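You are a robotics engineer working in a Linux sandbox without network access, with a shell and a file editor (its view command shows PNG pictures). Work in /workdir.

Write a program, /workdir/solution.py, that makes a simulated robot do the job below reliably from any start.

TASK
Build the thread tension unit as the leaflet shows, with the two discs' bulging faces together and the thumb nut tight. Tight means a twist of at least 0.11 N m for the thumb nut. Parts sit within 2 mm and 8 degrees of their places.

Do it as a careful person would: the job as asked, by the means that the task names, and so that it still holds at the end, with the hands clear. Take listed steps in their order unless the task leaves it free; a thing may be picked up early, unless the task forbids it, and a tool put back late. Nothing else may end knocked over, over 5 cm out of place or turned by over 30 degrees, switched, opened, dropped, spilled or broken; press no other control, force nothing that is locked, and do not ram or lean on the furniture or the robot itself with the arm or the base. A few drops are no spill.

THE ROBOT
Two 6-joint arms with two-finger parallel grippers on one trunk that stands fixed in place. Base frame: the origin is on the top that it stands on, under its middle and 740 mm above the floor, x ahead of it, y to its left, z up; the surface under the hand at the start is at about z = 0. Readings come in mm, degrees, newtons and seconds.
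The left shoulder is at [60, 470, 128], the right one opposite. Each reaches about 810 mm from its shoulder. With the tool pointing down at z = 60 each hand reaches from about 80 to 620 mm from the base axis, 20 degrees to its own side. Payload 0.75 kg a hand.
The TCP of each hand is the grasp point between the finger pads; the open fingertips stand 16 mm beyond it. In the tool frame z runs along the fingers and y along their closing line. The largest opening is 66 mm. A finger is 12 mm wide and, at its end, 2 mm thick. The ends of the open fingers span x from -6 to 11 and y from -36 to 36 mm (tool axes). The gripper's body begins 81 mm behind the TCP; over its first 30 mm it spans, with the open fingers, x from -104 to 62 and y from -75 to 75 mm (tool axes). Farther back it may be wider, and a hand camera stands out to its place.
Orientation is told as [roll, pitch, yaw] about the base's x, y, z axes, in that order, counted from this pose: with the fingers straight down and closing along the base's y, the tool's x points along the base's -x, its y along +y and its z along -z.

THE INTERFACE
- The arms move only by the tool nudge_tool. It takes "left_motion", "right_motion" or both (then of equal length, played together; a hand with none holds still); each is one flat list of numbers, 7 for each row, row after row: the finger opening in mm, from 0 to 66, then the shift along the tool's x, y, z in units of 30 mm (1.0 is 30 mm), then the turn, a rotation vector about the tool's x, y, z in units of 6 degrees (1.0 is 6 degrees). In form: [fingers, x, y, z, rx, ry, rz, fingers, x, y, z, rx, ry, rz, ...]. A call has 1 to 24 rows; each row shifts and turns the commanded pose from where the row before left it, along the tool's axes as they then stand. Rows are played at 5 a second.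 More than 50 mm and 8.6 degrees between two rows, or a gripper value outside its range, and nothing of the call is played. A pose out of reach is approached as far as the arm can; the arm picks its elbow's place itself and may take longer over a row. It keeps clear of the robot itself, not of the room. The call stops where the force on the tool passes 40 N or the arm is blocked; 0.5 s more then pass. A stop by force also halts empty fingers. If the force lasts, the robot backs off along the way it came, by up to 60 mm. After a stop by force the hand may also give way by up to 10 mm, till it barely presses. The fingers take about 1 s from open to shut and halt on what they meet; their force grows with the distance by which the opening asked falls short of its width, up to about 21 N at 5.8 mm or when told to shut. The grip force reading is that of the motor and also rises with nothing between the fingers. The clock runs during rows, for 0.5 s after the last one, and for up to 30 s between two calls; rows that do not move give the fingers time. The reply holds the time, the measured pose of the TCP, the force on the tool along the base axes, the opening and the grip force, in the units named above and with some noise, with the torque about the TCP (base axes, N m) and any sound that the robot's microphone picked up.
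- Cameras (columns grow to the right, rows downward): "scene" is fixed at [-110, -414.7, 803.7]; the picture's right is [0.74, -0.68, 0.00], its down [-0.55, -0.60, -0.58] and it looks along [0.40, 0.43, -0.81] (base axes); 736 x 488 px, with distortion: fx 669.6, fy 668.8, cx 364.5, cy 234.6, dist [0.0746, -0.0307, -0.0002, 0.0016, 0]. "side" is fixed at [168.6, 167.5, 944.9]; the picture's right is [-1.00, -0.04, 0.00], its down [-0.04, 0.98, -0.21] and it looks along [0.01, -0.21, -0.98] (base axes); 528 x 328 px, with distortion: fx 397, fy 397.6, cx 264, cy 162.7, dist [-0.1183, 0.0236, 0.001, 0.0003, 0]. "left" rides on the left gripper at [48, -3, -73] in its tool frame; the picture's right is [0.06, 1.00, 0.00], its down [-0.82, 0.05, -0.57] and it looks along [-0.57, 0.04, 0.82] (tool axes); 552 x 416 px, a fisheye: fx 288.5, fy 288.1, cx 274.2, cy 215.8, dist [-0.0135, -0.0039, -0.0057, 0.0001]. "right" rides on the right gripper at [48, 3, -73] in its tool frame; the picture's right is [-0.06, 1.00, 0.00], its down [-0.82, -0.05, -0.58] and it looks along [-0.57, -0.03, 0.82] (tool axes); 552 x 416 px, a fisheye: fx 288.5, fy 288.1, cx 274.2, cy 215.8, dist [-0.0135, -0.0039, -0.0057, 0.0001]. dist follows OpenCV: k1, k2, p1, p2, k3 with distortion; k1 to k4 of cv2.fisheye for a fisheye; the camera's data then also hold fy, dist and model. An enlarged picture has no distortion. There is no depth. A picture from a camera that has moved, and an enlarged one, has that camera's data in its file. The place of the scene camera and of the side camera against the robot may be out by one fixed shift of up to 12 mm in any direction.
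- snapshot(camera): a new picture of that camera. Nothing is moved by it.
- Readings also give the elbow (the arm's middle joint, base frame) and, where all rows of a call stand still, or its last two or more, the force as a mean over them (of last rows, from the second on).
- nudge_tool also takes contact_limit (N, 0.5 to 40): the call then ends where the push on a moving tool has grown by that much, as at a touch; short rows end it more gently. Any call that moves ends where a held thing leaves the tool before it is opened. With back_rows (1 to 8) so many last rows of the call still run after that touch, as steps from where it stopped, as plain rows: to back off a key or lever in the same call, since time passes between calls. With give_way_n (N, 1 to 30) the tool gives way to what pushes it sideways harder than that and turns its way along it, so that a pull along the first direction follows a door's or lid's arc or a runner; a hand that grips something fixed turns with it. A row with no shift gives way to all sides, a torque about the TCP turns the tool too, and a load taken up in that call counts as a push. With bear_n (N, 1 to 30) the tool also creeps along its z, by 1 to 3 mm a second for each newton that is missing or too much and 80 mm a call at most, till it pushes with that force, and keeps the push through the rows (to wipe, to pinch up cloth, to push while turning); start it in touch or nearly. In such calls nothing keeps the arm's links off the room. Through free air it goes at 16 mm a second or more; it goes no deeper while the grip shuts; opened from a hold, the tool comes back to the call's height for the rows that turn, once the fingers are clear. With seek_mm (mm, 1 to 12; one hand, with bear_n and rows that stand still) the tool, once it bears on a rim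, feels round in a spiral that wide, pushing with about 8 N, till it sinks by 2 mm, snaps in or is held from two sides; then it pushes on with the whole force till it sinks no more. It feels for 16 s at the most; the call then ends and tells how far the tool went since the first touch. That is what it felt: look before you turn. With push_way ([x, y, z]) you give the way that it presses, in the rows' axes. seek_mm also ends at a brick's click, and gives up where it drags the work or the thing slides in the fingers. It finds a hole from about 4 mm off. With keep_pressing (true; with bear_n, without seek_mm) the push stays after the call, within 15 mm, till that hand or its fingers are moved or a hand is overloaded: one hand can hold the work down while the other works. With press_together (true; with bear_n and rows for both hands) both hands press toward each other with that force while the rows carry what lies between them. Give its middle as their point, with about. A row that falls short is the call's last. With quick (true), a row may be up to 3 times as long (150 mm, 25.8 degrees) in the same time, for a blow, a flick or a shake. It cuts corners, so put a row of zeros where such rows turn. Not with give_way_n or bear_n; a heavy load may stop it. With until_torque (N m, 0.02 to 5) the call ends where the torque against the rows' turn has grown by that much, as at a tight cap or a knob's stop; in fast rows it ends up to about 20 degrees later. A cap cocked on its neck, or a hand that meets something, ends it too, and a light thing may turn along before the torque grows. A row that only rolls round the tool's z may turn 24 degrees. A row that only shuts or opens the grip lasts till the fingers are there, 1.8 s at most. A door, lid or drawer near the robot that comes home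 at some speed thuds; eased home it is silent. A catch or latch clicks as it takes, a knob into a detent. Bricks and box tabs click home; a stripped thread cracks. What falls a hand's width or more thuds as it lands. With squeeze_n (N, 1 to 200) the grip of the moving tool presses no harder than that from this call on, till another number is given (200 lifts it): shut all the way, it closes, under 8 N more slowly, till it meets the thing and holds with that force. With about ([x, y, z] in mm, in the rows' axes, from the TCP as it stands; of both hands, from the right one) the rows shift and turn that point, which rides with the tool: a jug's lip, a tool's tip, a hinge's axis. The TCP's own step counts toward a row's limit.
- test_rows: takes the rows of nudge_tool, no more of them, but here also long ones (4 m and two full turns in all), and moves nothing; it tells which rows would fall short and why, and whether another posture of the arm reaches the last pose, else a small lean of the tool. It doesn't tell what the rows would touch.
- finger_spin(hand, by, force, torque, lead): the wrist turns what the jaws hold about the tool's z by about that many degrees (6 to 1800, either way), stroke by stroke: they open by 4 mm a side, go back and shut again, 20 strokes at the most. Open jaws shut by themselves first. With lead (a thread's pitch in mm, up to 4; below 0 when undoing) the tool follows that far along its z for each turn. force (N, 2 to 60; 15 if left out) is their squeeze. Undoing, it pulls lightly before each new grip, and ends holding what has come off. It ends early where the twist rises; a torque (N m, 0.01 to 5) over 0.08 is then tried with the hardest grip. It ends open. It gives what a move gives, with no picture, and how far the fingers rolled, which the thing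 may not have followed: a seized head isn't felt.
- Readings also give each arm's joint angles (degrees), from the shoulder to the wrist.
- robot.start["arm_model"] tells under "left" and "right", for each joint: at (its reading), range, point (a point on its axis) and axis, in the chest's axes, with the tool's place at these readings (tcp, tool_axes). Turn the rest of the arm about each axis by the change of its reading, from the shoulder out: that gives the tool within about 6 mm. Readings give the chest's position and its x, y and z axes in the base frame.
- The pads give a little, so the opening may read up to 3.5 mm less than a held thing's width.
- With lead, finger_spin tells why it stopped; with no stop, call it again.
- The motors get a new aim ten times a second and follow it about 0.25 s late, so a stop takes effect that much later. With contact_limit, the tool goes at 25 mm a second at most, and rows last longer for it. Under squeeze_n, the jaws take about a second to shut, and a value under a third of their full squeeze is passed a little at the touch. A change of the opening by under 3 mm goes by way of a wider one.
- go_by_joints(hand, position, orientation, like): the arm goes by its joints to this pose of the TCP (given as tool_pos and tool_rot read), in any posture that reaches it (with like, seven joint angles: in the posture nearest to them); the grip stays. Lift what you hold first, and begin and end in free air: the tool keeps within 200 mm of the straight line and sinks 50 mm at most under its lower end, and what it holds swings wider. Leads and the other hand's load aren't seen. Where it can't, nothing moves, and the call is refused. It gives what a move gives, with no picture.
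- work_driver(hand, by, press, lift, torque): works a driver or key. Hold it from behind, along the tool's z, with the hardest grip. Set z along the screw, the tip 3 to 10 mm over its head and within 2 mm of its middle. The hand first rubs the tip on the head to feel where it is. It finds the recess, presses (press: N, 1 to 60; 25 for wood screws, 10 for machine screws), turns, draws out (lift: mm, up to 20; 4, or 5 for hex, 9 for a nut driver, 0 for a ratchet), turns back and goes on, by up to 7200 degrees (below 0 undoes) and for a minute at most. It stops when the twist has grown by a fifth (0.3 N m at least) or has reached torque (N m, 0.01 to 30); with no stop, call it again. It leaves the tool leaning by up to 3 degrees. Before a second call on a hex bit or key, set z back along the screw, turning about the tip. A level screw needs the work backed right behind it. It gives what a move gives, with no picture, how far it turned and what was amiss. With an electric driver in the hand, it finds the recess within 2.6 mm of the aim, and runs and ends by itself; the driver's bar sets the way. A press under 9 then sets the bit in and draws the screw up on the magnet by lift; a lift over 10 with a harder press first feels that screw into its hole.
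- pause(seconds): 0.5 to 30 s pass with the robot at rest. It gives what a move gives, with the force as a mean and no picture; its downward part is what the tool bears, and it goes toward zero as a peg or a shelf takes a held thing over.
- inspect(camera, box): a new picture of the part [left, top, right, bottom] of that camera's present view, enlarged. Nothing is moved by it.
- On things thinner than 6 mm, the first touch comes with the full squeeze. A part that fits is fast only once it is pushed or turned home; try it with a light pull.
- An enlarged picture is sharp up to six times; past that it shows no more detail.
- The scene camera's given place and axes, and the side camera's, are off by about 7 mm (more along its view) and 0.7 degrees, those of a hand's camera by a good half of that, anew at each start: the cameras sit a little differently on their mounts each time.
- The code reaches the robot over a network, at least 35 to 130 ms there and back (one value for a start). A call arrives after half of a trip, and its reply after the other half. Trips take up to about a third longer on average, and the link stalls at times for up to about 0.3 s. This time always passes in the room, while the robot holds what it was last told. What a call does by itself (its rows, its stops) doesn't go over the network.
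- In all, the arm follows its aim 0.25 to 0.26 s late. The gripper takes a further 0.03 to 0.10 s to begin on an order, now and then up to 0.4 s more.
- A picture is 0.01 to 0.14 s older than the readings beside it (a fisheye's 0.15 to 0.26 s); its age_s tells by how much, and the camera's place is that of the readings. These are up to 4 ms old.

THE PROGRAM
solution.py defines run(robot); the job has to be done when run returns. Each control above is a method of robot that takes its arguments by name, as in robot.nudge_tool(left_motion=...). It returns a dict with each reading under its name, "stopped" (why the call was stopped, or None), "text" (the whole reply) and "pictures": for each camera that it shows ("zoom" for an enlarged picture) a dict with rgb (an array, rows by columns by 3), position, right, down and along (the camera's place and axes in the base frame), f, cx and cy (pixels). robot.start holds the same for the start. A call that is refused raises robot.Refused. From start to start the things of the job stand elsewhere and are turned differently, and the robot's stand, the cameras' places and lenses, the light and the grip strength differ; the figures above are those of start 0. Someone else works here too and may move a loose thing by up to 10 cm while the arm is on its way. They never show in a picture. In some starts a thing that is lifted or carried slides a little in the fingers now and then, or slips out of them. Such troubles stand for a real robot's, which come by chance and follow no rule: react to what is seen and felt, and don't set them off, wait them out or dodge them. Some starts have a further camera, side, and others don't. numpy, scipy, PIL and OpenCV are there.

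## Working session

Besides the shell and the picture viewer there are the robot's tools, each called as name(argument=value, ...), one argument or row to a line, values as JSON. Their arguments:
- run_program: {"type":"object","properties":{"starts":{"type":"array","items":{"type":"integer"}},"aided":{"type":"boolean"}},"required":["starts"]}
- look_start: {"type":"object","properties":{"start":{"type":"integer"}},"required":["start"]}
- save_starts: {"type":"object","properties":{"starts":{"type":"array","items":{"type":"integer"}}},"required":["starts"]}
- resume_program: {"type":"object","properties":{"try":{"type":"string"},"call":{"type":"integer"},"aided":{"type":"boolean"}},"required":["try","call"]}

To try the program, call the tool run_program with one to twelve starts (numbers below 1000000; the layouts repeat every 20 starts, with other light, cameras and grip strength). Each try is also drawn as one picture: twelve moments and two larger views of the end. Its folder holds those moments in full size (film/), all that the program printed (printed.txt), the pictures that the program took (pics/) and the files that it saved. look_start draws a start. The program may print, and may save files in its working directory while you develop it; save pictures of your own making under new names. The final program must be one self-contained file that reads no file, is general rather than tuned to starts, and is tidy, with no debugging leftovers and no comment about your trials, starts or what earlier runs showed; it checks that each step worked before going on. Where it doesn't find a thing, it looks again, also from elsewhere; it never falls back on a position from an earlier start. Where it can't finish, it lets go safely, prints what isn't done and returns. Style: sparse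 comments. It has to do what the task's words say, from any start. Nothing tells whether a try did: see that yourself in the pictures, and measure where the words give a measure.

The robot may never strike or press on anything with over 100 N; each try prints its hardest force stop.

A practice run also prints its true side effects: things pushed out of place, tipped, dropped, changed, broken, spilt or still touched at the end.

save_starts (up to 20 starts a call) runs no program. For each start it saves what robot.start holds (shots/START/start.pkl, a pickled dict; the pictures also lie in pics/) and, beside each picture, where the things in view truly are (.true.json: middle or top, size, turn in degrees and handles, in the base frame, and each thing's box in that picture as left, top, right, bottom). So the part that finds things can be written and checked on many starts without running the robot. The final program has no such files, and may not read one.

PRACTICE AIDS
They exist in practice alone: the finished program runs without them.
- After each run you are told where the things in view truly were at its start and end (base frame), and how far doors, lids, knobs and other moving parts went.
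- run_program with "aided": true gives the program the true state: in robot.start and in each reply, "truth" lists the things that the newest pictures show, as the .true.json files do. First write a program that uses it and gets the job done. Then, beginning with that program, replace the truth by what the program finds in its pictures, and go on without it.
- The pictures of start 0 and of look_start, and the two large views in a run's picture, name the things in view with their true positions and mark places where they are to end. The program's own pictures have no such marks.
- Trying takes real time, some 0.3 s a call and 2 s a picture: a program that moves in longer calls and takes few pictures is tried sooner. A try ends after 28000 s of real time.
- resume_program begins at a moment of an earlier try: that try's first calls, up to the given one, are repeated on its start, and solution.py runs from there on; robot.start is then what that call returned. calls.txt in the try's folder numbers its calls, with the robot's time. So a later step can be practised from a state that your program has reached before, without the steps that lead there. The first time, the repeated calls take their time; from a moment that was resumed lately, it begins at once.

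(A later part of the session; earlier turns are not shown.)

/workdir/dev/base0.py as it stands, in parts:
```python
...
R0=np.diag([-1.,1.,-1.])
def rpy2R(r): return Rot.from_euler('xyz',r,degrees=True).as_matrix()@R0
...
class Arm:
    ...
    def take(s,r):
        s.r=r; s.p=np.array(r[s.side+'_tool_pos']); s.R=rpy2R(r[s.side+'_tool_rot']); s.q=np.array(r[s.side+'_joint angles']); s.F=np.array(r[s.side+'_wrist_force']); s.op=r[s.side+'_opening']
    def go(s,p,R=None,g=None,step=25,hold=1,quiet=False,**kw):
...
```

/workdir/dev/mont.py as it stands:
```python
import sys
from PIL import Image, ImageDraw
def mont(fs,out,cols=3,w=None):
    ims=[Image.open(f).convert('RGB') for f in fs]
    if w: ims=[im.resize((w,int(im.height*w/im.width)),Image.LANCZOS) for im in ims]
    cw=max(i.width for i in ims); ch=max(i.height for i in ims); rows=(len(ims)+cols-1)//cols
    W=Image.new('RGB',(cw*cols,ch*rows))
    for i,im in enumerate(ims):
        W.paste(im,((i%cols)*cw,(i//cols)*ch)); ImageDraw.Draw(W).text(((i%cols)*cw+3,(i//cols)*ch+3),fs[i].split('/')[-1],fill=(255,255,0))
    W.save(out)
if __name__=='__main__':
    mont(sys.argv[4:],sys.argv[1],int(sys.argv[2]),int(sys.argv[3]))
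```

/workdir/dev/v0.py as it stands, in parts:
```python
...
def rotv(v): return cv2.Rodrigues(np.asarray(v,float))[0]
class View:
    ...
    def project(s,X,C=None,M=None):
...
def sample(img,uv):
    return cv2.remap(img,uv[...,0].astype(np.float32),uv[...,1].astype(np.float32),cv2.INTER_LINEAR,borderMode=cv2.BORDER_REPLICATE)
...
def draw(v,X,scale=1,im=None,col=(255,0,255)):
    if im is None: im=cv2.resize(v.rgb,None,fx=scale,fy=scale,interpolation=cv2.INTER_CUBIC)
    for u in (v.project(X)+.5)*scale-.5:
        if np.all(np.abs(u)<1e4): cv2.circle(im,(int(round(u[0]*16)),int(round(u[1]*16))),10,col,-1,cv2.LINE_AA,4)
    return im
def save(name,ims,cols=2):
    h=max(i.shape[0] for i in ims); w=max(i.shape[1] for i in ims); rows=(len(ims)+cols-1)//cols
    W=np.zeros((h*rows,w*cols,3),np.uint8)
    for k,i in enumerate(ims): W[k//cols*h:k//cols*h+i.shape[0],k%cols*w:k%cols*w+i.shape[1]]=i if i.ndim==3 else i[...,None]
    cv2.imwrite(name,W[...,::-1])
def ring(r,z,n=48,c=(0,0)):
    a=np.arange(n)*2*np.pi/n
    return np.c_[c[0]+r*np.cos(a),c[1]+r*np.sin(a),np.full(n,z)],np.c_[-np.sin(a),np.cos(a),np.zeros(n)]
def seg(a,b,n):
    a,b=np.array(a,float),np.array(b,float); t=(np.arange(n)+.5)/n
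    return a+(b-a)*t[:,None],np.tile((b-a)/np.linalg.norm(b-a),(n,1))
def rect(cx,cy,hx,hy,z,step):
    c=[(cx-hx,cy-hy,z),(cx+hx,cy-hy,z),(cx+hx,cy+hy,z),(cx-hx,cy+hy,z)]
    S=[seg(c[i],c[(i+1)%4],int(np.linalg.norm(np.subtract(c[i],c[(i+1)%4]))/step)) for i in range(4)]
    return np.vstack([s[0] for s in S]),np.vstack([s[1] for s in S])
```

View /workdir/v/a.png

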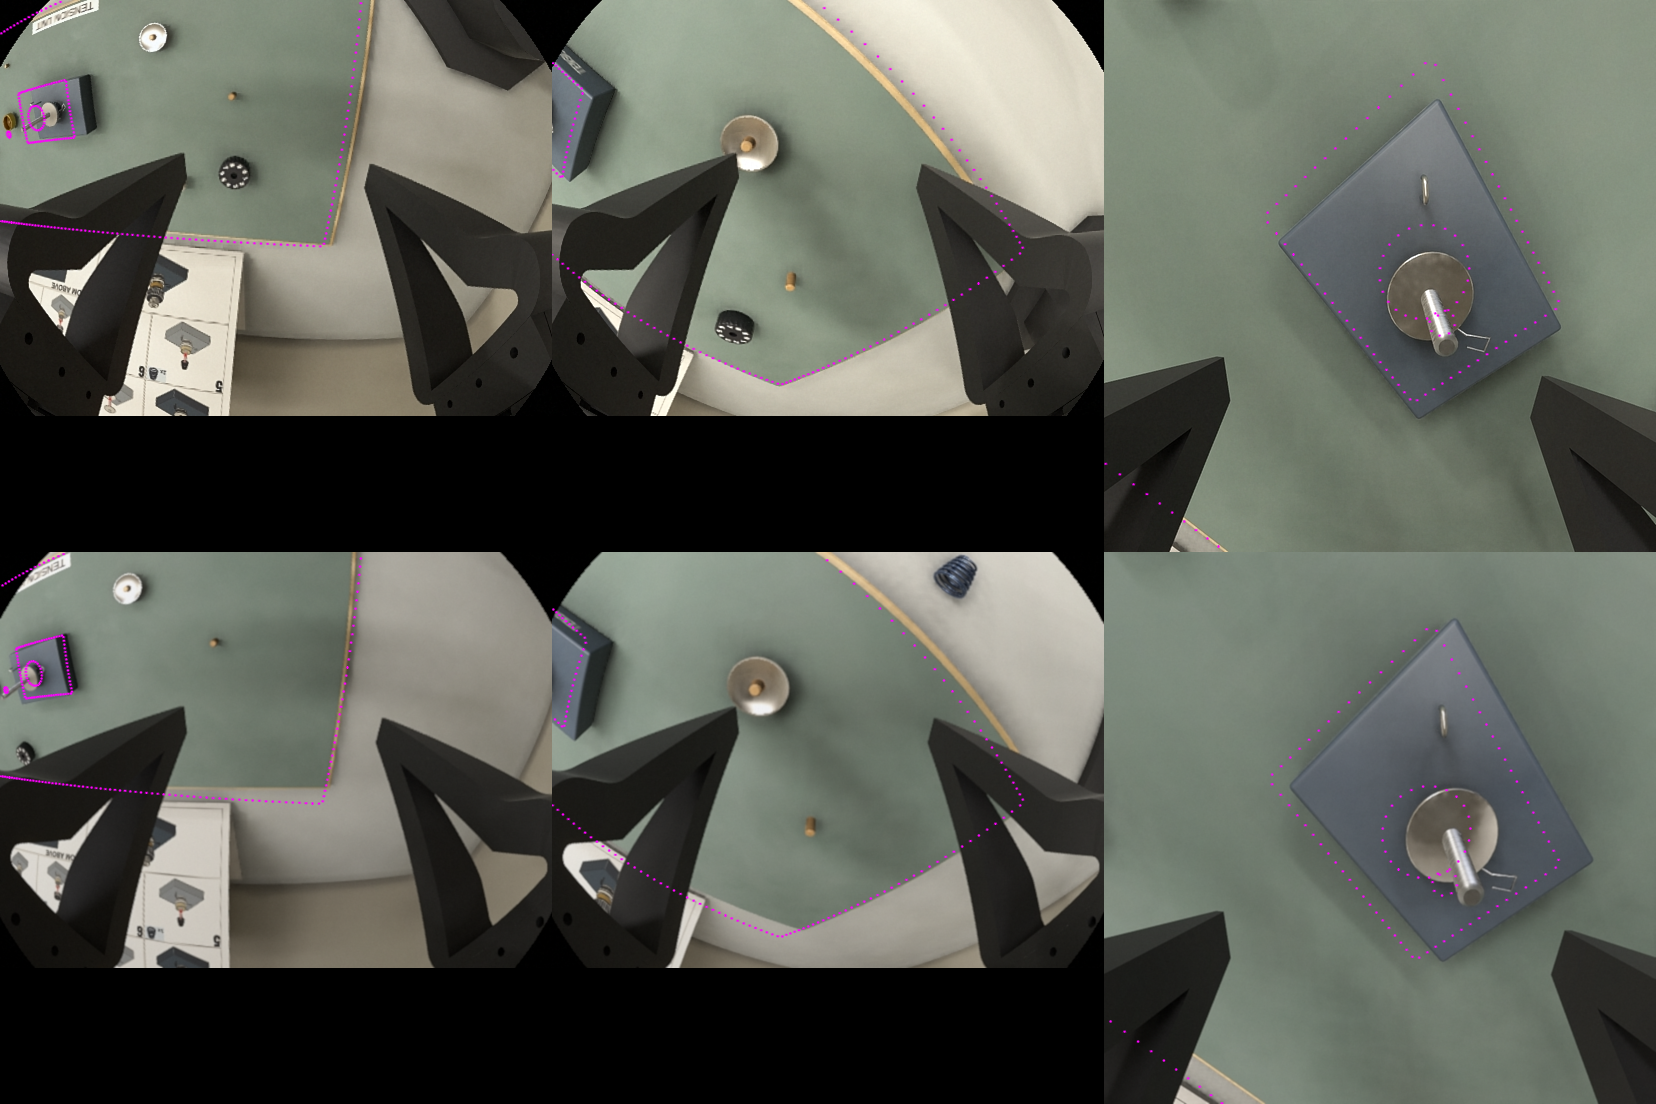

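```bash
cd /workdir; cat > dev/v1.py <<'EOF'
from v0 import *
def chroma(c):
    l=np.log(np.maximum(c,0)+6.); return np.stack([l[...,0]-l[...,1],l[...,2]-l[...,1]],-1)
def mat_colour(v):
    im=cv2.GaussianBlur(v.img,(0,0),2)[::4,::4].reshape(-1,3); im=im[(im[:,1]>55)&(im.max(1)<245)]
    c=chroma(im); g=-(c[:,0]+c[:,1])/2-.25*np.abs(c[:,0]-c[:,1])
    m=np.median(c[g>=np.percentile(g,92)],0)
    for _ in range(5): m=np.median(c[np.linalg.norm(c-m,axis=1)<.05],0)
    return m
def edges(v,uv,n,reach,test=None,sig=1.0):
    pad=4.; s=np.arange(-reach-pad,reach+pad+.01,.5); t=np.c_[-n[:,1],n[:,0]]
    P=uv[:,None]+n[:,None]*s[None,:,None]
    prof=sum(sample(v.img,P+k*t[:,None]) for k in (-2,-1,0,1,2))/5
    G=np.linalg.norm(gaussian_filter1d(prof,2*sig,axis=1,order=1),axis=2)*2
    a,b,c=G[:,7:-9],G[:,8:-8],G[:,9:-7]
    peak=(b>a)&(b>=c)&(b>1.5)
    sm=gaussian_filter1d(prof,1.5,axis=1)
    w=np.sqrt(b)*peak
    if test is not None: w=w*test(sm[:,2:-14],sm[:,14:-2])
    off=s[8:-8]+.25*(a-c)/np.minimum(a-2*b+c,-1e-6)*peak
    w=w*np.exp(-.5*(s[8:-8]/(.6*reach))**2)
    k=w.argmax(1); i=np.arange(len(uv))
    h,wd=v.img.shape[:2]; inside=(uv[:,0]>3)&(uv[:,1]>3)&(uv[:,0]<wd-4)&(uv[:,1]<h-4)
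    return off[i,k],(w[i,k]>0)&inside,b[i,k]
def normals(v,X,N):
    # N: (tangent, outward) pairs
    uv=v.project(X); t=v.project(X+.05*N[0])-uv; t/=np.linalg.norm(t,axis=1,keepdims=True)+1e-12
    n=np.c_[t[:,1],-t[:,0]]; o=v.project(X+.05*N[1])-uv
    return uv,n*np.sign((n*o).sum(1)+1e-15)[:,None]
UP=np.array([0,0,1.])
def flat(XT): return XT[0],XT[1],np.cross(XT[1],UP)
def tests(v):
    m=v.mat
    d=lambda c: np.linalg.norm(chroma(c)-m,axis=-1)
    return dict(mat=lambda i,o:(d(i)<.10)&(d(o)>d(i)+.04)&(o[...,0]>i[...,0]+8)&(i[...,1]>45),
                block=lambda i,o:(d(o)<.08)&(chroma(i)[...,1]-m[1]>.12)&(chroma(i)[...,1]-chroma(i)[...,0]-(m[1]-m[0])>.03),
                any=None)
P0=dict(hx=32.,hy=42.,zb=31.,rf=14.,zf=45.,rs=3.,rt=2.,zt=90.,mx=150.,my=320.,ox=25.)
def holder_model(v,p,C=None,board=True):
    C=v.C if C is None else C
    out=[]
    if board: out.append((*flat(rect(p['ox'],0,p['mx'],p['my'],11,6)),'mat'))
    X,T,O=flat(rect(0,0,p['hx'],p['hy'],p['zb'],2.5))
    hide=((C-X)*O).sum(1)<-2
    out.append((X[hide],T[hide],O[hide],'block'))
    show=((C-X)*O).sum(1)>6
    if v.model is None: out.append((X[show],T[show],O[show],'any'))
    X,T,O=flat(ring(p['rf'],p['zf'],48)); out.append((X,T,O,'any'))
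    if v.model is None:
        out.append((*flat(ring(p['rt'],p['zt'],16)),'any'))
    d=np.array([C[0],C[1],0.]); D=np.linalg.norm(d); d/=D
    if D>15:
        for sg in (1,-1):
            ca=3/D; o=d*ca+sg*np.cross(UP,d)*np.sqrt(1-ca*ca)
            X,T=seg(o*p['rs']+[0,0,48],o*p['rs']+[0,0,87],14); out.append((X,T,np.tile(o,(14,1)),'any'))
    return out
def measure(v,parts,reach):
    tt=tests(v); res=[]
    for X,T,O,kind in parts:
        if len(X)==0: res.append((np.zeros((0,2)),np.zeros((0,2)),np.zeros(0,bool))); continue
        uv,n=normals(v,X,(T,O)); off,ok,_=edges(v,uv,n,reach,tt[kind]); res.append((uv+n*off[:,None],n,ok))
    return res
def track(v,p,reaches=(40,25,12,6,3,2),board=True):
    v.mat=mat_colour(v); Cp,Mp=v.C.copy(),v.M.copy()
    for reach in reaches:
        parts=holder_model(v,p,board=board)
        if reach>7: parts=[q for q in parts if q[3]!='any' or (reach<13 and len(q[0])==48)]
        ms=measure(v,parts,reach)
        X=np.vstack([q[0] for q in parts]); U,N,ok=[np.concatenate(a) for a in zip(*ms)]
        X,U,N=X[ok],U[ok],N[ok]
        for it in range(8):
            r=((v.project(X)-U)*N).sum(1)
            J=np.stack([((v.project(X,v.C+e[:3],rotv(e[3:]*.01)@v.M)-U)*N).sum(1)-r for e in np.eye(6)*.01],1)/.01
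            sc=max(reach/6*(1 if it>2 else 3),.3); w=1/(1+(r/sc)**2)**2/sc**2
            pr=np.r_[v.C-Cp,Rot.from_matrix(v.M@Mp.T).as_rotvec()*100]; W=np.diag([1/15**2]*3+[1/5**2]*3)*3
            A=J.T@(J*w[:,None])+W; d=-np.linalg.solve(A,J.T@(w*r)+W@pr)
            v.C=v.C+d[:3]; v.M=rotv(d[3:]*.01)@v.M
    v.cov=np.linalg.inv(A); v.n=int((np.abs(r)<.7).sum()); v.rms=np.median(np.abs(r))
    return v
EOF
cat > dev/t3.py <<'EOF'
import sys,pickle; sys.path.insert(0,'dev')
from v1 import *
from scipy.optimize import least_squares
views=[]
for run in ('004_start0','004_start7'):
    D=pickle.load(open(f'runs/{run}/log.pkl','rb')); H=D['T']['tension stud holder']
    for e in D['log']:
        if e['tag'] in('holder',) or (e['tag']=='grid' and e['p'][2]>120):
            v=View(e['pic']); v.C=v.C-H; v.e=e; v.run=run; views.append(v)
p=dict(P0); keys=['hx','hy','zb','rf','zf','rs','rt','mx','my','ox']
for v in views: track(v,p,(60,40,25,12,6,4))
print([ (v.n,round(v.rms,2)) for v in views])
views=[v for v in views if v.n>50]
for rnd,reach in enumerate((6,4,3,2,2)):
    data=[]
    for v in views:
        ms=measure(v,holder_model(v,p),reach); data.append([np.concatenate(a) for a in zip(*ms)])
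    def res(x,only=None):
        q=dict(p); q.update(zip(keys,x[:len(keys)])); out=[]
        for i,(v,(U,N,ok)) in enumerate(zip(views,data)):
            e=x[len(keys)+6*i:][:6]; X=np.vstack([a[0] for a in holder_model(v,q)]) if True else 0
            if len(X)!=len(U): X=np.vstack([a[0] for a in holder_model(v,p)])
            out.append((((v.project(X,v.C+e[:3],rotv(e[3:]*.01)@v.M)-U)*N).sum(1))[ok])
        return np.concatenate(out+[(x[:len(keys)]-[P0[k] for k in keys])*.1, [(q['my']-320)*30]])
    import v0,v1
    def rect2(cx,cy,hx,hy,z,step):
        c=[(cx-hx,cy-hy,z),(cx+hx,cy-hy,z),(cx+hx,cy+hy,z),(cx-hx,cy+hy,z)]; n=(50,106) if hx>100 else (25,33)
        S=[seg(c[i],c[(i+1)%4],n[i%2]) for i in range(4)]
        return np.vstack([s[0] for s in S]),np.vstack([s[1] for s in S])
    v1.rect=rect2
    data=[[np.concatenate(a) for a in zip(*measure(v,holder_model(v,p),reach))] for v in views]
    s=least_squares(res,np.r_[[p[k] for k in keys],np.zeros(6*len(views))],loss='cauchy',f_scale=max(.3,reach/5),max_nfev=8)
    p.update(zip(keys,s.x))
    for i,v in enumerate(views):
        e=s.x[len(keys)+6*i:][:6]; v.C=v.C+e[:3]; v.M=rotv(e[3:]*.01)@v.M
    print({k:round(float(x),2) for k,x in p.items()},np.median(np.abs(s.fun)))
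Z=[v for v in views if v.model is None]
save('v/a.png',[draw(v,np.vstack([a[0] for a in holder_model(v,p)]),1) for v in Z[:12:2]],3)
EOF
time python3 dev/t3.py
```

```text
[(168, np.float64(0.26)), (164, np.float64(0.14)), (128, np.float64(0.06)), (159, np.float64(0.19)), (171, np.float64(0.37)), (170, np.float64(0.2)), (213, np.float64(0.27)), (126, np.float64(0.29)), (210, np.float64(0.26)), (154, np.float64(0.24)), (157, np.float64(0.36)), (135, np.float64(0.18)), (154, np.float64(0.21)), (149, np.float64(0.16)), (122, np.float64(0.06)), (137, np.float64(0.15)), (194, np.float64(0.34)), (175, np.float64(0.27)), (230, np.float64(0.27)), (162, np.float64(0.21)), (215, np.float64(0.32)), (169, np.float64(0.27)), (176, np.float64(0.31)), (157, np.float64(0.24)), (164, np.float64(0.22)), (149, np.float64(0.11)), (125, np.float64(0.05)), (153, np.float64(0.24)), (199, np.float64(0.27)), (198, np.float64(0.2)), (229, np.float64(0.29)), (135, np.float64(0.18)), (226, np.float64(0.23)), (160, np.float64(0.23)), (166, np.float64(0.25)), (108, np.float64(0.45)), (170, np.float64(0.21)), (156, np.float64(0.1)), (128, np.float64(0.05)), (144, np.float64(0.17)), (170, np.float64(0.23)), (148, np.float64(0.32)), (52, np.float64(0.1)), (61, np.float64(0.3)), (34, np.float64(0.11))]
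{'hx': 31.48, 'hy': 41.27, 'zb': 32.6, 'rf': 13.88, 'zf': 46.27, 'rs': 2.89, 'rt': 2.1, 'zt': 90.0, 'mx': 147.29, 'my': 319.37, 'ox': 24.99} 0.27185648320751366
{'hx': 31.5, 'hy': 41.22, 'zb': 32.79, 'rf': 13.91, 'zf': 46.22, 'rs': 2.92, 'rt': 2.08, 'zt': 90.0, 'mx': 147.26, 'my': 319.68, 'ox': 24.77} 0.22862780171975972
{'hx': 31.51, 'hy': 41.2, 'zb': 32.81, 'rf': 13.93, 'zf': 46.14, 'rs': 2.94, 'rt': 2.06, 'zt': 90.0, 'mx': 147.26, 'my': 319.68, 'ox': 24.73} 0.21016760837075327
{'hx': 31.62, 'hy': 41.27, 'zb': 32.87, 'rf': 13.96, 'zf': 46.19, 'rs': 2.97, 'rt': 2.0, 'zt': 90.0, 'mx': 147.23, 'my': 319.93, 'ox': 24.42} 0.18611289776990386
{'hx': 31.76, 'hy': 41.41, 'zb': 32.99, 'rf': 14.0, 'zf': 46.26, 'rs': 2.98, 'rt': 2.0, 'zt': 90.0, 'mx': 147.44, 'my': 320.48, 'ox': 24.2} 0.17627296258727326
real	2m4.134s
user	2m8.863s
sys	0m0.700s
```

View /workdir/v/a.png

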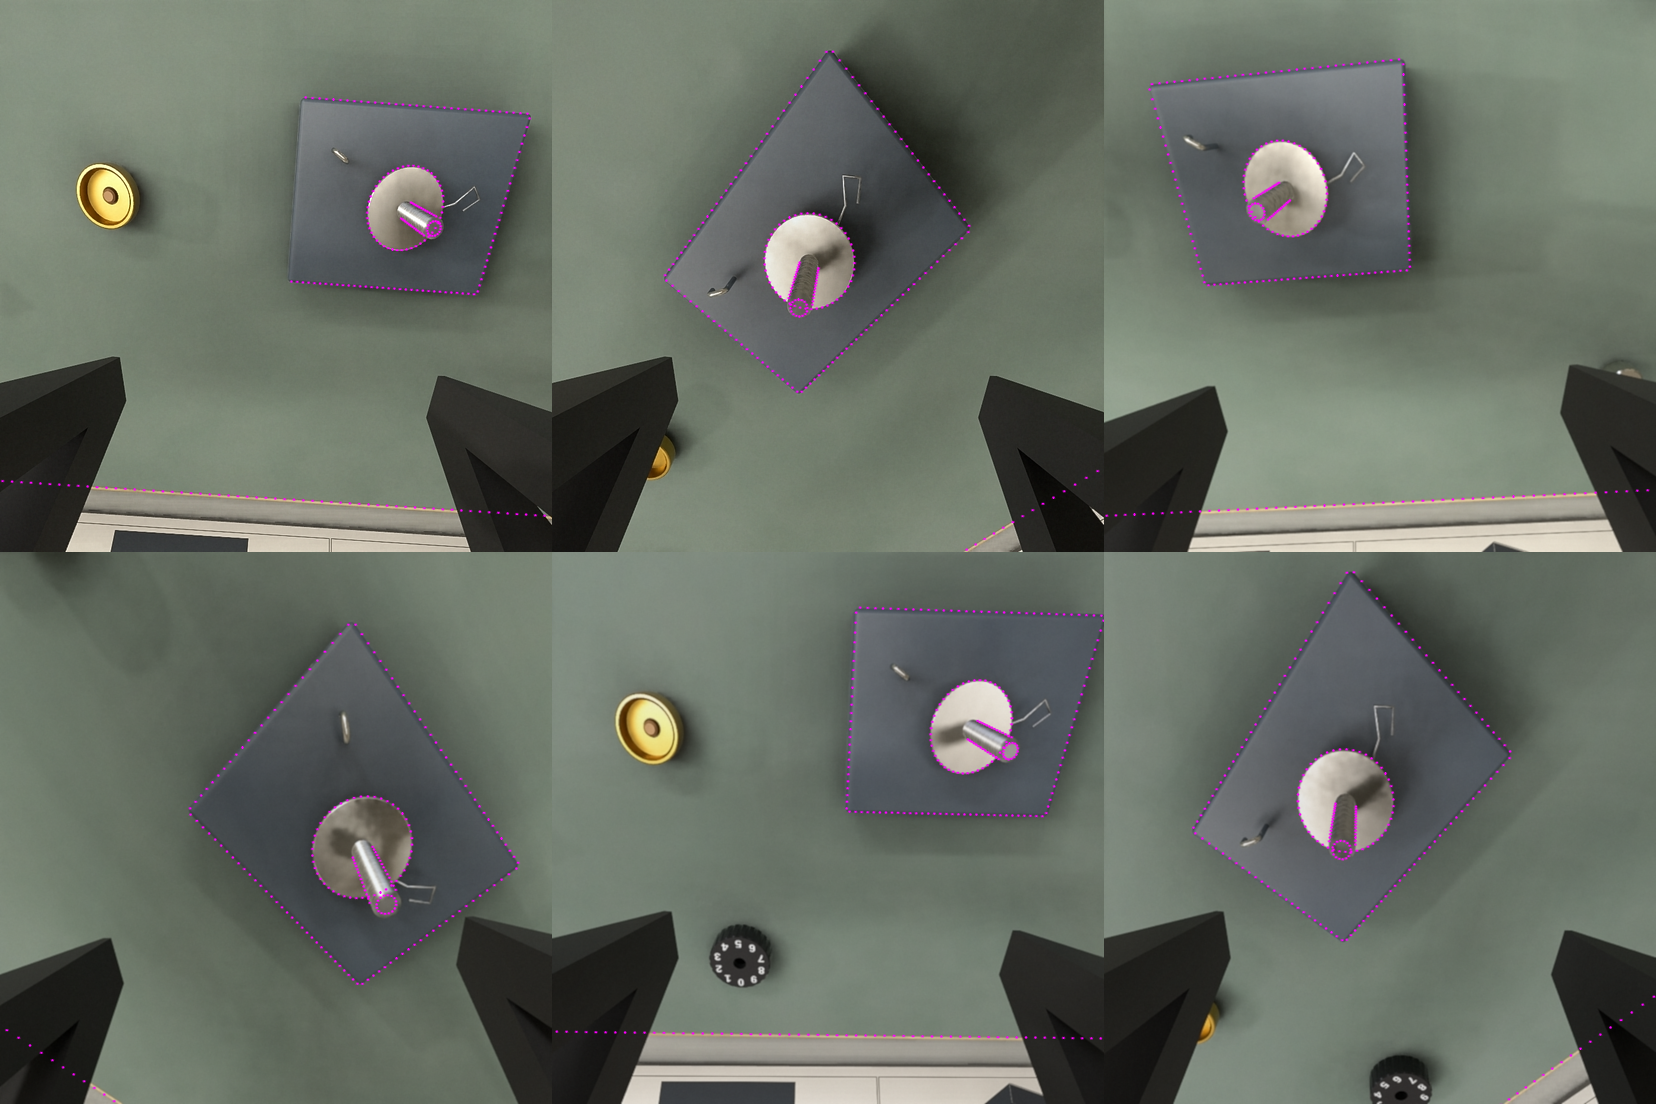

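```bash
cd /workdir; cat > dev/t4.py <<'EOF'
import sys,pickle; sys.path.insert(0,'dev')
from v1 import *
p=dict(hx=31.65,hy=41.4,zb=32.9,rf=14.,zf=46.2,rs=3.,rt=2.,zt=90.,mx=147.5,my=318.,ox=25.)
out=[]
for run in ('004_start0','004_start7'):
    D=pickle.load(open(f'runs/{run}/log.pkl','rb')); H=D['T']['tension stud holder']
    for e in D['log']:
        if e['tag']=='fingers': continue
        v=View(e['pic']); v.C=v.C-H; track(v,p,(60,40,25,12,6,4,2,2))
        dR=v.M@v.M0.T; tcp=v.C+H+dR@(e['p']-v.C0)
        out.append(dict(run=run,side=e['side'],tag=e['tag'],q=e['q'],p=e['p'],R=e['R'],C=v.C+H,M=v.M,C0=v.C0,M0=v.M0,cov=v.cov,n=v.n,F=e['F']))
        if run=='004_start0' or e['side']=='left': print(run[-1],e['side'][0],e['tag'][:4],e['p'].round(),'dC',v.C+H-v.C0,'dT',tcp-e['p'],'rot',np.degrees(Rot.from_matrix(dR).as_rotvec()),v.n,'sd%.2f'%np.sqrt(np.trace(v.cov[:3,:3])))
pickle.dump(out,open('v/poses.pkl','wb'))
EOF
time python3 dev/t4.py
```

```text
0 l grid [217. 272. 201.] dC [-5.47 -2.87  5.12] dT [-4.78 -4.96  5.56] rot [-1.82 -0.55  0.28] 187 sd1.01
0 l grid [220. 268.  75.] dC [ 1.48 -1.25  1.69] dT [ 1.89 -2.95  1.95] rot [-1.94 -0.33  0.89] 79 sd10.37
0 l grid [317. 221.  71.] dC [-1.36  1.36  0.18] dT [-0.15 -1.48  2.19] rot [-2.48 -0.71  0.49] 108 sd1.52
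0 l grid [141. 179.  68.] dC [-4.68 -3.77  4.61] dT [-5.25 -5.33  3.67] rot [-1.56  0.12  0.74] 84 sd0.82
0 l grid [140. 182. 145.] dC [-6.36 -1.99  4.32] dT [-6.48 -4.02  4.17] rot [-1.89  0.08  0.44] 166 sd0.35
0 l grid [318. 121. 151.] dC [-0.56 -2.9   6.66] dT [-0.66 -4.89  5.53] rot [-1.63 -0.09  0.3 ] 127 sd0.69
0 l grid [221. 119. 146.] dC [-6.02 -2.98  4.2 ] dT [-5.66 -5.45  5.16] rot [-2.18 -0.16  0.41] 155 sd0.36
0 l grid [251. -19. 171.] dC [-1.39 -2.24  4.61] dT [-1.68 -4.76  4.35] rot [-1.99  0.23  0.02] 201 sd0.24
0 l hold [251. -19. 171.] dC [-3.2  -2.75  3.29] dT [-3.16 -5.19  3.25] rot [-1.91 -0.03 -0.01] 164 sd0.23
0 l grid [240.  19. 127.] dC [-3.27 -3.8   6.53] dT [-3.52 -5.89  5.35] rot [-1.71  0.1   0.17] 248 sd0.18
0 l hold [240.  19. 127.] dC [-2.31 -4.7   2.4 ] dT [-2.54 -5.86  1.69] rot [-1.    0.07  0.21] 139 sd0.23
0 l grid [239.  20. 126.] dC [-2.8  -2.45  5.23] dT [-3.43 -4.59  5.95] rot [-1.88  0.71  0.47] 243 sd0.17
0 l hold [239.  20. 126.] dC [-2.82 -2.08  0.51] dT [-3.35 -5.07  1.7 ] rot [-2.47  0.56  0.3 ] 152 sd0.18
0 l grid [239.  20. 127.] dC [-3.88 -2.98  3.76] dT [-3.63 -5.27  3.84] rot [-1.93 -0.2   0.21] 184 sd0.24
0 l hold [239.  20. 127.] dC [-2.35 -3.59  4.23] dT [-2.88 -5.75  3.81] rot [-1.84  0.41  0.24] 150 sd0.18
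0 l smal [244.  22. 127.] dC [-2.31 -3.47  1.8 ] dT [-2.57 -5.47  1.55] rot [-1.74  0.19  0.28] 151 sd0.14
0 l smal [241.  21. 128.] dC [-2.33 -3.89  4.26] dT [-2.87 -6.01  3.84] rot [-1.82  0.41  0.25] 153 sd0.17
0 l smal [239.  25. 127.] dC [-2.51 -3.2   4.19] dT [-3.09 -5.56  3.73] rot [-1.95  0.45  0.17] 152 sd0.17
0 l smal [240.  23. 131.] dC [-3.06 -3.63  4.2 ] dT [-3.37 -5.51  3.94] rot [-1.86  0.23  0.59] 146 sd0.18
0 l smal [240.  22. 141.] dC [-3.43 -3.67  4.13] dT [-3.55 -5.79  3.99] rot [-1.86  0.08  0.31] 178 sd0.19
0 l smal [241.  21. 136.] dC [-3.61 -3.67  4.31] dT [-3.78 -5.68  4.17] rot [-1.87  0.12  0.45] 162 sd0.19
0 l smal [239.  32. 127.] dC [-2.48 -3.35  4.37] dT [-3.07 -5.6   3.9 ] rot [-1.9   0.45  0.23] 140 sd0.21
0 l smal [241.  23. 135.] dC [-3.36 -3.52  4.26] dT [-3.53 -5.7   4.11] rot [-1.89  0.13  0.3 ] 159 sd0.17
0 r grid [ 218. -233.  199.] dC [ 4.13  3.63 -6.15] dT [ 4.14 -0.11 -5.92] rot [-1.34 -0.15 -2.36] 154 sd1.26
0 r grid [ 221. -230.   74.] dC [-2.95  0.15 -5.14] dT [-2.62 -2.32 -4.82] rot [-0.45 -0.35 -2.18] 72 sd10.37
0 r grid [ 319. -181.   70.] dC [ 4.41  0.82 -8.97] dT [ 6.34 -1.31 -9.05] rot [-0.57 -0.43 -2.29] 110 sd1.27
0 r grid [ 143. -141.   66.] dC [ 1.83 -2.18 -9.97] dT [ 1.05 -4.19 -9.39] rot [-0.5  -0.44 -2.21] 78 sd0.93
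0 r grid [ 142. -143.  142.] dC [  0.7   -2.29 -11.28] dT [  1.8   -4.78 -10.34] rot [-0.37 -1.03 -2.33] 147 sd0.40
0 r grid [319. -81. 150.] dC [ 2.91  0.69 -8.29] dT [ 1.55 -0.99 -7.73] rot [-0.63 -0.24 -2.23] 121 sd0.61
0 r grid [222. -79. 142.] dC [ 1.35 -0.5  -9.97] dT [ 3.4  -2.59 -9.27] rot [-0.31 -1.02 -2.13] 136 sd0.34
0 r grid [250.  52. 167.] dC [  1.8    1.87 -11.55] dT [  3.07  -1.03 -10.56] rot [-0.56 -1.09 -2.48] 198 sd0.24
0 r hold [250.  52. 167.] dC [  2.44   1.44 -12.14] dT [  3.45  -1.25 -11.35] rot [-0.47 -0.87 -2.36] 169 sd0.16
0 r grid [240.  12. 120.] dC [ 2.31 -0.9  -9.13] dT [ 1.24 -2.54 -8.69] rot [-0.39 -0.34 -2.19] 228 sd0.15
0 r hold [240.  12. 120.] dC [  1.99  -1.09 -12.84] dT [  1.1   -3.06 -12.14] rot [-0.61 -0.53 -2.28] 156 sd0.13
0 r grid [240.  12. 122.] dC [ 1.8   3.57 -8.98] dT [ 4.18  0.99 -9.04] rot [-0.85 -0.72 -2.47] 236 sd0.16
0 r hold [240.  12. 122.] dC [  2.75   1.5  -13.03] dT [  5.16   0.3  -12.47] rot [ 0.22 -0.72 -2.47] 151 sd0.19
0 r grid [240.  12. 122.] dC [  1.71   0.88 -10.4 ] dT [ 2.84 -1.71 -9.51] rot [-0.51 -1.   -2.24] 185 sd0.18
0 r hold [240.  12. 122.] dC [  2.16   0.05 -12.56] dT [  3.47  -2.31 -11.56] rot [-0.24 -1.14 -2.37] 129 sd0.17
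0 r smal [246.  11. 124.] dC [  3.48   1.06 -12.44] dT [  4.09  -1.85 -11.89] rot [-0.68 -0.59 -2.36] 153 sd0.10
0 r smal [242.  12. 124.] dC [  3.39   1.28 -12.57] dT [  4.05  -1.68 -11.99] rot [-0.73 -0.62 -2.35] 160 sd0.10
0 r smal [242.  17. 131.] dC [  3.3    0.36 -12.19] dT [  4.07  -2.05 -11.6 ] rot [-0.23 -0.67 -2.43] 152 sd0.12
0 r smal [240.  12. 122.] dC [  3.58   0.91 -12.87] dT [  4.24  -2.02 -12.28] rot [-0.69 -0.64 -2.37] 157 sd0.12
0 r smal [240.  11. 130.] dC [  3.52   1.18 -12.7 ] dT [  4.17  -1.76 -12.1 ] rot [-0.71 -0.64 -2.36] 160 sd0.12
0 r smal [240.  13. 124.] dC [  3.61   1.2  -12.57] dT [  4.28  -1.65 -11.99] rot [-0.65 -0.63 -2.36] 155 sd0.12
0 r smal [242.  23. 132.] dC [  3.46   1.62 -12.8 ] dT [  4.12  -1.39 -12.27] rot [-0.75 -0.58 -2.37] 149 sd0.12
0 r smal [240.  13. 120.] dC [  2.11   1.2  -12.81] dT [  3.39  -1.81 -11.78] rot [-0.76 -1.13 -2.37] 149 sd0.14
7 l grid [315. 323. 197.] dC [-1.4  -4.59 -1.58] dT [ 2.17 -4.37  0.79] rot [ 1.97 -2.72 -2.71] 179 sd0.96
7 l grid [320. 317.  74.] dC [ 4.29 -8.1   1.98] dT [ 5.3  -8.2   2.65] rot [ 1.68 -0.74 -2.64] 78 sd10.36
7 l grid [416. 268.  71.] dC [  2.32 -15.3    3.47] dT [  1.01 -13.14   1.9 ] rot [ 2.61 -0.01 -2.18] 109 sd2.10
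7 l grid [241. 229.  70.] dC [-3.6  -3.6  -4.64] dT [ 2.04 -5.52 -2.61] rot [ 0.41 -2.81 -3.79] 91 sd0.68
7 l grid [238. 232. 146.] dC [-4.1  -1.62 -5.44] dT [ 0.3  -4.27 -2.55] rot [ 0.08 -3.4  -3.22] 157 sd0.41
7 l grid [416. 172. 151.] dC [-2.48 -4.48 -3.23] dT [ 3.19 -4.05 -1.14] rot [ 1.27 -2.81 -2.87] 123 sd0.65
7 l grid [320. 168. 146.] dC [-4.93 -5.98 -4.56] dT [-1.95 -7.98 -2.18] rot [ 0.27 -3.3  -3.11] 155 sd0.48
7 l grid [350.  28. 172.] dC [-4.34 -5.93 -5.98] dT [-0.18 -7.79 -3.16] rot [ 0.14 -3.26 -2.36] 203 sd0.26
7 l hold [350.  28. 172.] dC [-5.   -8.61 -7.37] dT [-0.73 -9.42 -4.46] rot [ 0.68 -3.34 -1.91] 180 sd0.17
7 l grid [338.  67. 128.] dC [-5.19 -4.58 -4.25] dT [ 0.6  -5.43 -2.26] rot [ 0.52 -3.09 -2.83] 243 sd0.19
7 l hold [338.  67. 128.] dC [-3.74 -6.2  -8.19] dT [ 1.84 -6.09 -5.77] rot [ 1.29 -2.91 -2.85] 177 sd0.20
7 l grid [339.  70. 128.] dC [-4.73 -8.19 -3.21] dT [-2.93 -9.36 -1.85] rot [ 0.28 -2.68 -2.68] 261 sd0.16
7 l hold [339.  70. 128.] dC [-5.69 -6.52 -7.47] dT [-3.33 -8.82 -5.28] rot [-0.61 -3.16 -2.68] 152 sd0.19
7 l grid [339.  70. 128.] dC [-4.3  -6.12 -5.48] dT [-0.16 -8.56 -2.76] rot [ 0.19 -3.19 -3.15] 164 sd0.22
7 l hold [339.  70. 128.] dC [-3.28 -7.41 -5.98] dT [ 0.29 -9.14 -3.66] rot [ 0.53 -2.73 -2.85] 154 sd0.18
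7 l smal [344.  70. 133.] dC [-5.01 -8.52 -7.42] dT [-0.5  -9.25 -4.36] rot [ 0.95 -3.51 -2.24] 168 sd0.16
7 l smal [341.  68. 132.] dC [-4.76 -7.9  -5.84] dT [-0.63 -9.25 -3.09] rot [ 0.65 -3.21 -2.56] 180 sd0.16
7 l smal [340.  73. 127.] dC [-5.14 -8.3  -7.67] dT [-0.64 -9.31 -4.7 ] rot [ 1.03 -3.45 -2.72] 146 sd0.18
7 l smal [340.  71. 130.] dC [-4.63 -7.87 -6.17] dT [-0.5  -9.3  -3.45] rot [ 0.61 -3.18 -2.59] 182 sd0.15
7 l smal [340.  70. 142.] dC [-4.48 -7.05 -5.72] dT [-0.42 -8.78 -3.04] rot [ 0.45 -3.13 -2.69] 168 sd0.15
7 l smal [341.  68. 138.] dC [-4.31 -7.5  -5.83] dT [-0.28 -9.17 -3.13] rot [ 0.47 -3.14 -2.64] 173 sd0.14
7 l smal [340.  78. 127.] dC [-3.49 -7.6  -7.42] dT [ 0.39 -9.01 -4.91] rot [ 0.77 -2.95 -2.85] 132 sd0.16
7 l smal [340.  71. 136.] dC [-4.58 -7.46 -5.83] dT [-0.47 -9.08 -3.08] rot [ 0.51 -3.21 -2.66] 182 sd0.15
real	0m8.408s
user	0m8.448s
sys	0m0.120s
```

```bash
cd /workdir; cat dev/base0.py > solution.py; cat >> solution.py <<'EOF'
def yawR(y,pitch=0,roll=0): return rpy2R([roll,pitch,y])
def run(robot):
    T={t['name']:np.array(t['centre']) for t in robot.start['truth']}
    H=T['tension stud holder']; H[2]=0
    log=[]
    def snap(A,box=None,tag=''):
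        r=robot.snapshot(camera=A.side) if box is None else robot.inspect(camera=A.side,box=box)
        log.append(dict(side=A.side,tag=tag,pic=list(r['pictures'].values())[0],p=A.p,R=A.R,q=A.q,cp=A.cp,cR=A.cR,op=A.op,F=A.F))
    arms={s:Arm(robot,s) for s in ('left','right')}
    for s,sg in (('left',1),('right',-1)):
        arms[s].go([300,sg*450,250],R0,quiet=True)
    A=arms['right']
    def dither(amp,n,decay):
        rows=[];prev=np.zeros(6)
        for i in range(n+1):
            cur=amp*(-decay)**i*(i<n); rows.append([66,*((cur-prev)[:3]/30),*((cur-prev)[3:]/6)]); prev=cur
        rows+=[[66,0,0,0,0,0,0]]*1
        r=robot.nudge_tool(right_motion=[float(x) for row in rows for x in row]); A.take(r)
        print('  dith',amp,n,decay,'err',A.p-A.cp,np.degrees(Rot.from_matrix(A.R@A.cR.T).as_rotvec()),'F',A.F)
    A.go(H+[0,-100,140],yawR(60),quiet=True)
    for amp,n,dec in (([4,4,8,0,0,0],8,.75),([6,6,12,1,1,1],10,.78),([5,5,-10,0,0,0],16,.87),([4,0,0,0,0,0],10,.8),([0,4,0,0,0,0],10,.8),([3,3,0,0,0,0],12,.85)):
        for d in ([10,10,15],[-10,-10,-15]):
            A.go(A.cp+d,quiet=True); A.go(A.cp-d); dither(np.array(amp,float),n,dec)
    for yaw,pitch,d in ((60,-35,[-12,-22,115]),(90,-35,[0,-60,70]),(20,-30,[-55,-20,75]),(60,-15,[0,0,125]),(60,-15,[0,0,110])):
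        A.go(A.cp+[0,0,0]*1 if A.cp[2]>120 else [A.cp[0],A.cp[1],125],quiet=True)
        A.go(H+[d[0],d[1],125],yawR(yaw,pitch),quiet=True)
        A.go(H+d,hold=3); snap(A,tag='grid'); snap(A,[130,20,420,310],'holder')
    A.go(H+[0,-60,125],quiet=True)
    A.go(H+[-120,-120,125],yawR(0,-20),quiet=True)
    A.go(H+[-150,-120,50],yawR(0,-20),hold=3); snap(A,tag='grid'); snap(A,[200,60,350,210],'edge')
    pickle.dump(dict(log=log,T=T,start=robot.start),open('log.pkl','wb'))
EOF
```

```text
(no output)
```

run_program(
  starts=[3],
  aided=true,
)

```text
start 3: the program ran to its end; ended at 96 s after 69 calls; force stops 0; side effects: none; picture: runs/005_start3/film.png
truly, at the start (base frame, mm): tension disc middle [220.0, -225.0, 21.0], turned -90.0 degrees; tension disc middle [210.0, 95.0, 21.0], turned -90.0 degrees; spring cup middle [275.0, -150.0, 21.0], turned -90.0 degrees; beehive spring middle [164.0, -23.0, 20.0], turned 127.0 degrees; stop washer middle [320.0, -235.0, 20.0], turned -90.0 degrees; numbered dial middle [355.0, -58.0, 18.0], turned -131.0 degrees; thumb nut middle [361.0, -141.0, 18.0], turned -52.0 degrees; tension stud holder middle [270.0, -30.0, 51.0], turned -90.0 degrees; tension unit job board middle [295.0, -30.0, 13.0], turned -90.0 degrees
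truly, at the end (base frame, mm): tension disc middle [220.0, -225.0, 21.0], turned -90.0 degrees; tension disc middle [210.0, 95.0, 21.0], turned -90.0 degrees; spring cup middle [275.0, -150.0, 21.0], turned -90.0 degrees; beehive spring middle [164.0, -23.0, 20.0], turned 127.0 degrees; stop washer middle [320.0, -235.0, 20.0], turned -90.0 degrees; numbered dial middle [355.0, -58.0, 18.0], turned -131.0 degrees; thumb nut middle [361.0, -141.0, 18.0], turned -52.0 degrees; tension stud holder middle [270.0, -30.0, 51.0], turned -90.0 degrees; tension unit job board middle [295.0, -30.0, 13.0], turned -90.0 degrees; tension unit leaflet middle [564.0, -16.0, 133.0], turned -91.0 degrees
truly, parts that move: white mailer left inner wall turns from 90 (shut) to 0 (open) degrees: 0 at the start, 0 to 0 on the way, 0 at the end
.  140.] [ 0.  0. 60.] err [ 1.1  1.9 -6.6] [-0.93  0.19  0.1 ] F [5.  9.6 0.2] op 66.0 None []
  dith [  5.   5. -10.   0.   0.   0.] 16 0.87 err [ 0.8  2.  -1.9] [-0.37 -0.25  0.1 ] F [-0.5 -0.2  0.4]
right t 33.8 cmd [ 270. -130.  140.] [ 0.  0. 60.] err [-2.9  0.4 -2.5] [-0.37 -0.25  0.  ] F [-4.9 -6.6 -2.1] op 66.0 None []
  dith [  5.   5. -10.   0.   0.   0.] 16 0.87 err [-0.4  0.1 -4.3] [-0.72 -0.05  0.1 ] F [-2.3 -4.1 -2. ]
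right t 39.8 cmd [ 270. -130.  140.] [ 0.  0. 60.] err [ 1.4  2.4 -5.8] [-0.98  0.1   0.1 ] F [6.6 8.8 1.1] op 66.0 None []
  dith [4. 0. 0. 0. 0. 0.] 10 0.8 err [ 0.5  0.5 -5.2] [-0.89  0.05  0.1 ] F [ 2.7  2.3 -0.8]
right t 44.6 cmd [ 270. -130.  140.] [ 0.  0. 60.] err [-1.4 -1.4 -2.6] [-0.37 -0.25  0.  ] F [-4.2 -7.5 -2.2] op 66.0 None []
  dith [4. 0. 0. 0. 0. 0.] 10 0.8 err [ 0.1  0.6 -1.9] [-0.37 -0.25  0.  ] F [-2.5 -4.3 -1.1]
right t 49.4 cmd [ 270. -130.  140.] [ 0.  0. 60.] err [ 2.2  2.2 -6.4] [-0.98  0.1   0.1 ] F [ 6.   9.  -0.3] op 66.0 None []
  dith [0. 4. 0. 0. 0. 0.] 10 0.8 err [ 1.1  2.1 -6.5] [-0.98  0.1   0.1 ] F [ 3.5  6.1 -0.5]
right t 54.3 cmd [ 270. -130.  140.] [ 0.  0. 60.] err [-1.4 -0.9 -2.1] [-0.37 -0.25  0.  ] F [-5.5 -7.1 -2.1] op 66.0 None []
  dith [0. 4. 0. 0. 0. 0.] 10 0.8 err [-0.4  0.1 -1.6] [-0.29 -0.3   0.1 ] F [-2.4 -3.9 -0.5]
right t 59.1 cmd [ 270. -130.  140.] [ 0.  0. 60.] err [ 2.   2.3 -7.4] [-0.98  0.1   0.1 ] F [5.6 8.1 0.9] op 66.0 None []
  dith [3. 3. 0. 0. 0. 0.] 12 0.85 err [ 0.1  1.2 -6.4] [-0.89  0.05  0.1 ] F [-0.2 -0.4 -2.5]
right t 64.3 cmd [ 270. -130.  140.] [ 0.  0. 60.] err [-2.3  0.  -1.9] [-0.42 -0.33  0.  ] F [-4.5 -7.  -2.6] op 66.0 None []
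  dith [3. 3. 0. 0. 0. 0.] 12 0.85 err [-0.5  0.2 -1.8] [-0.42 -0.33  0.1 ] F [-3.4 -5.6 -1.9]
right t 71.6 cmd [258. -52. 115.] [ -0. -35.  60.] err [ 0.9  1.5 -0.5] [-0.29 -0.31 -0.09] F [0.5 2.5 2.3] op 66.0 None []
right t 76.2 cmd [270. -90.  70.] [  0. -35.  90.] err [0.6 2.6 2.4] [ 0.1  -0.57  0.3 ] F [1.4 0.9 4.1] op 66.0 None []
right t 82.2 cmd [215. -50.  75.] [  0. -30.  20.] err [1.1 1.8 2.4] [ 0.04 -0.62 -0.1 ] F [-0.3  1.4  3.6] op 66.0 None []
right t 86.9 cmd [270. -30. 125.] [  0. -15.  60.] err [-1.1 -1.3 -2.5] [-0.32 -0.15 -0.18] F [-4.1 -8.  -1.7] op 66.0 None []
right t 90.2 cmd [270. -30. 110.] [  0. -15.  60.] err [0.6 1.8 1.7] [-0.11 -0.38 -0.  ] F [-0.8 -0.9  2.3] op 66.0 None []
right t 96.1 cmd [ 120. -150.   50.] [  0. -20.   0.] err [2.  2.8 2.2] [-0.  -0.5 -0.2] F [0.1 1.6 3.8] op 66.0 None []
```

```bash
cd /workdir; ls runs; head -14 runs/005_start3/printed.txt; python3 dev/mont.py v/a.png 3 552 runs/005_start3/pics/*zoom.png
```

```text
002_start3
003_start3
004_start0
004_start7
005_start3
right t 9.3 cmd [ 270. -130.  140.] [ 0.  0. 60.] err [ 2.8  1.  -5.8] [-0.97  0.32  0.3 ] F [5.6 8.3 0.9] op 66.0 None []
  dith [4. 4. 8. 0. 0. 0.] 8 0.75 err [ 1.2 -0.6 -6.9] [-1.    0.46  0.2 ] F [ 1.6  1.9 -1.1]
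right t 13.7 cmd [ 270. -130.  140.] [ 0.  0. 60.] err [-1.4 -2.  -1.6] [-0.36 -0.02  0.2 ] F [-3.7 -5.9 -2.4] op 66.0 None []
  dith [4. 4. 8. 0. 0. 0.] 8 0.75 err [ 0.7 -0.2  0.1] [-0.19 -0.12  0.2 ] F [-1.6 -2.6 -0.4]
right t 18.1 cmd [ 270. -130.  140.] [ 0.  0. 60.] err [ 3.3  0.4 -6.2] [-0.92  0.41  0.2 ] F [6.1 8.5 0.1] op 66.0 None []
  dith [ 6.  6. 12.  1.  1.  1.] 10 0.78 err [ 0.1 -0.5 -7.1] [-1.19  0.34  0.2 ] F [-1.  -0.7 -3.6]
right t 23.0 cmd [ 270. -130.  140.] [ 0.  0. 60.] err [-1.1 -1.  -1.6] [-0.46 -0.2   0.2 ] F [-4.2 -6.8 -2.1] op 66.0 None []
  dith [ 6.  6. 12.  1.  1.  1.] 10 0.78 err [ 0.4  0.2 -1.4] [-0.24 -0.21  0.1 ] F [-2.2 -3.6 -0.8]
right t 27.8 cmd [ 270. -130.  140.] [ 0.  0. 60.] err [ 1.1  1.9 -6.6] [-0.93  0.19  0.1 ] F [5.  9.6 0.2] op 66.0 None []
  dith [  5.   5. -10.   0.   0.   0.] 16 0.87 err [ 0.8  2.  -1.9] [-0.37 -0.25  0.1 ] F [-0.5 -0.2  0.4]
right t 33.8 cmd [ 270. -130.  140.] [ 0.  0. 60.] err [-2.9  0.4 -2.5] [-0.37 -0.25  0.  ] F [-4.9 -6.6 -2.1] op 66.0 None []
  dith [  5.   5. -10.   0.   0.   0.] 16 0.87 err [-0.4  0.1 -4.3] [-0.72 -0.05  0.1 ] F [-2.3 -4.1 -2. ]
right t 39.8 cmd [ 270. -130.  140.] [ 0.  0. 60.] err [ 1.4  2.4 -5.8] [-0.98  0.1   0.1 ] F [6.6 8.8 1.1] op 66.0 None []
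  dith [4. 0. 0. 0. 0. 0.] 10 0.8 err [ 0.5  0.5 -5.2] [-0.89  0.05  0.1 ] F [ 2.7  2.3 -0.8]
```

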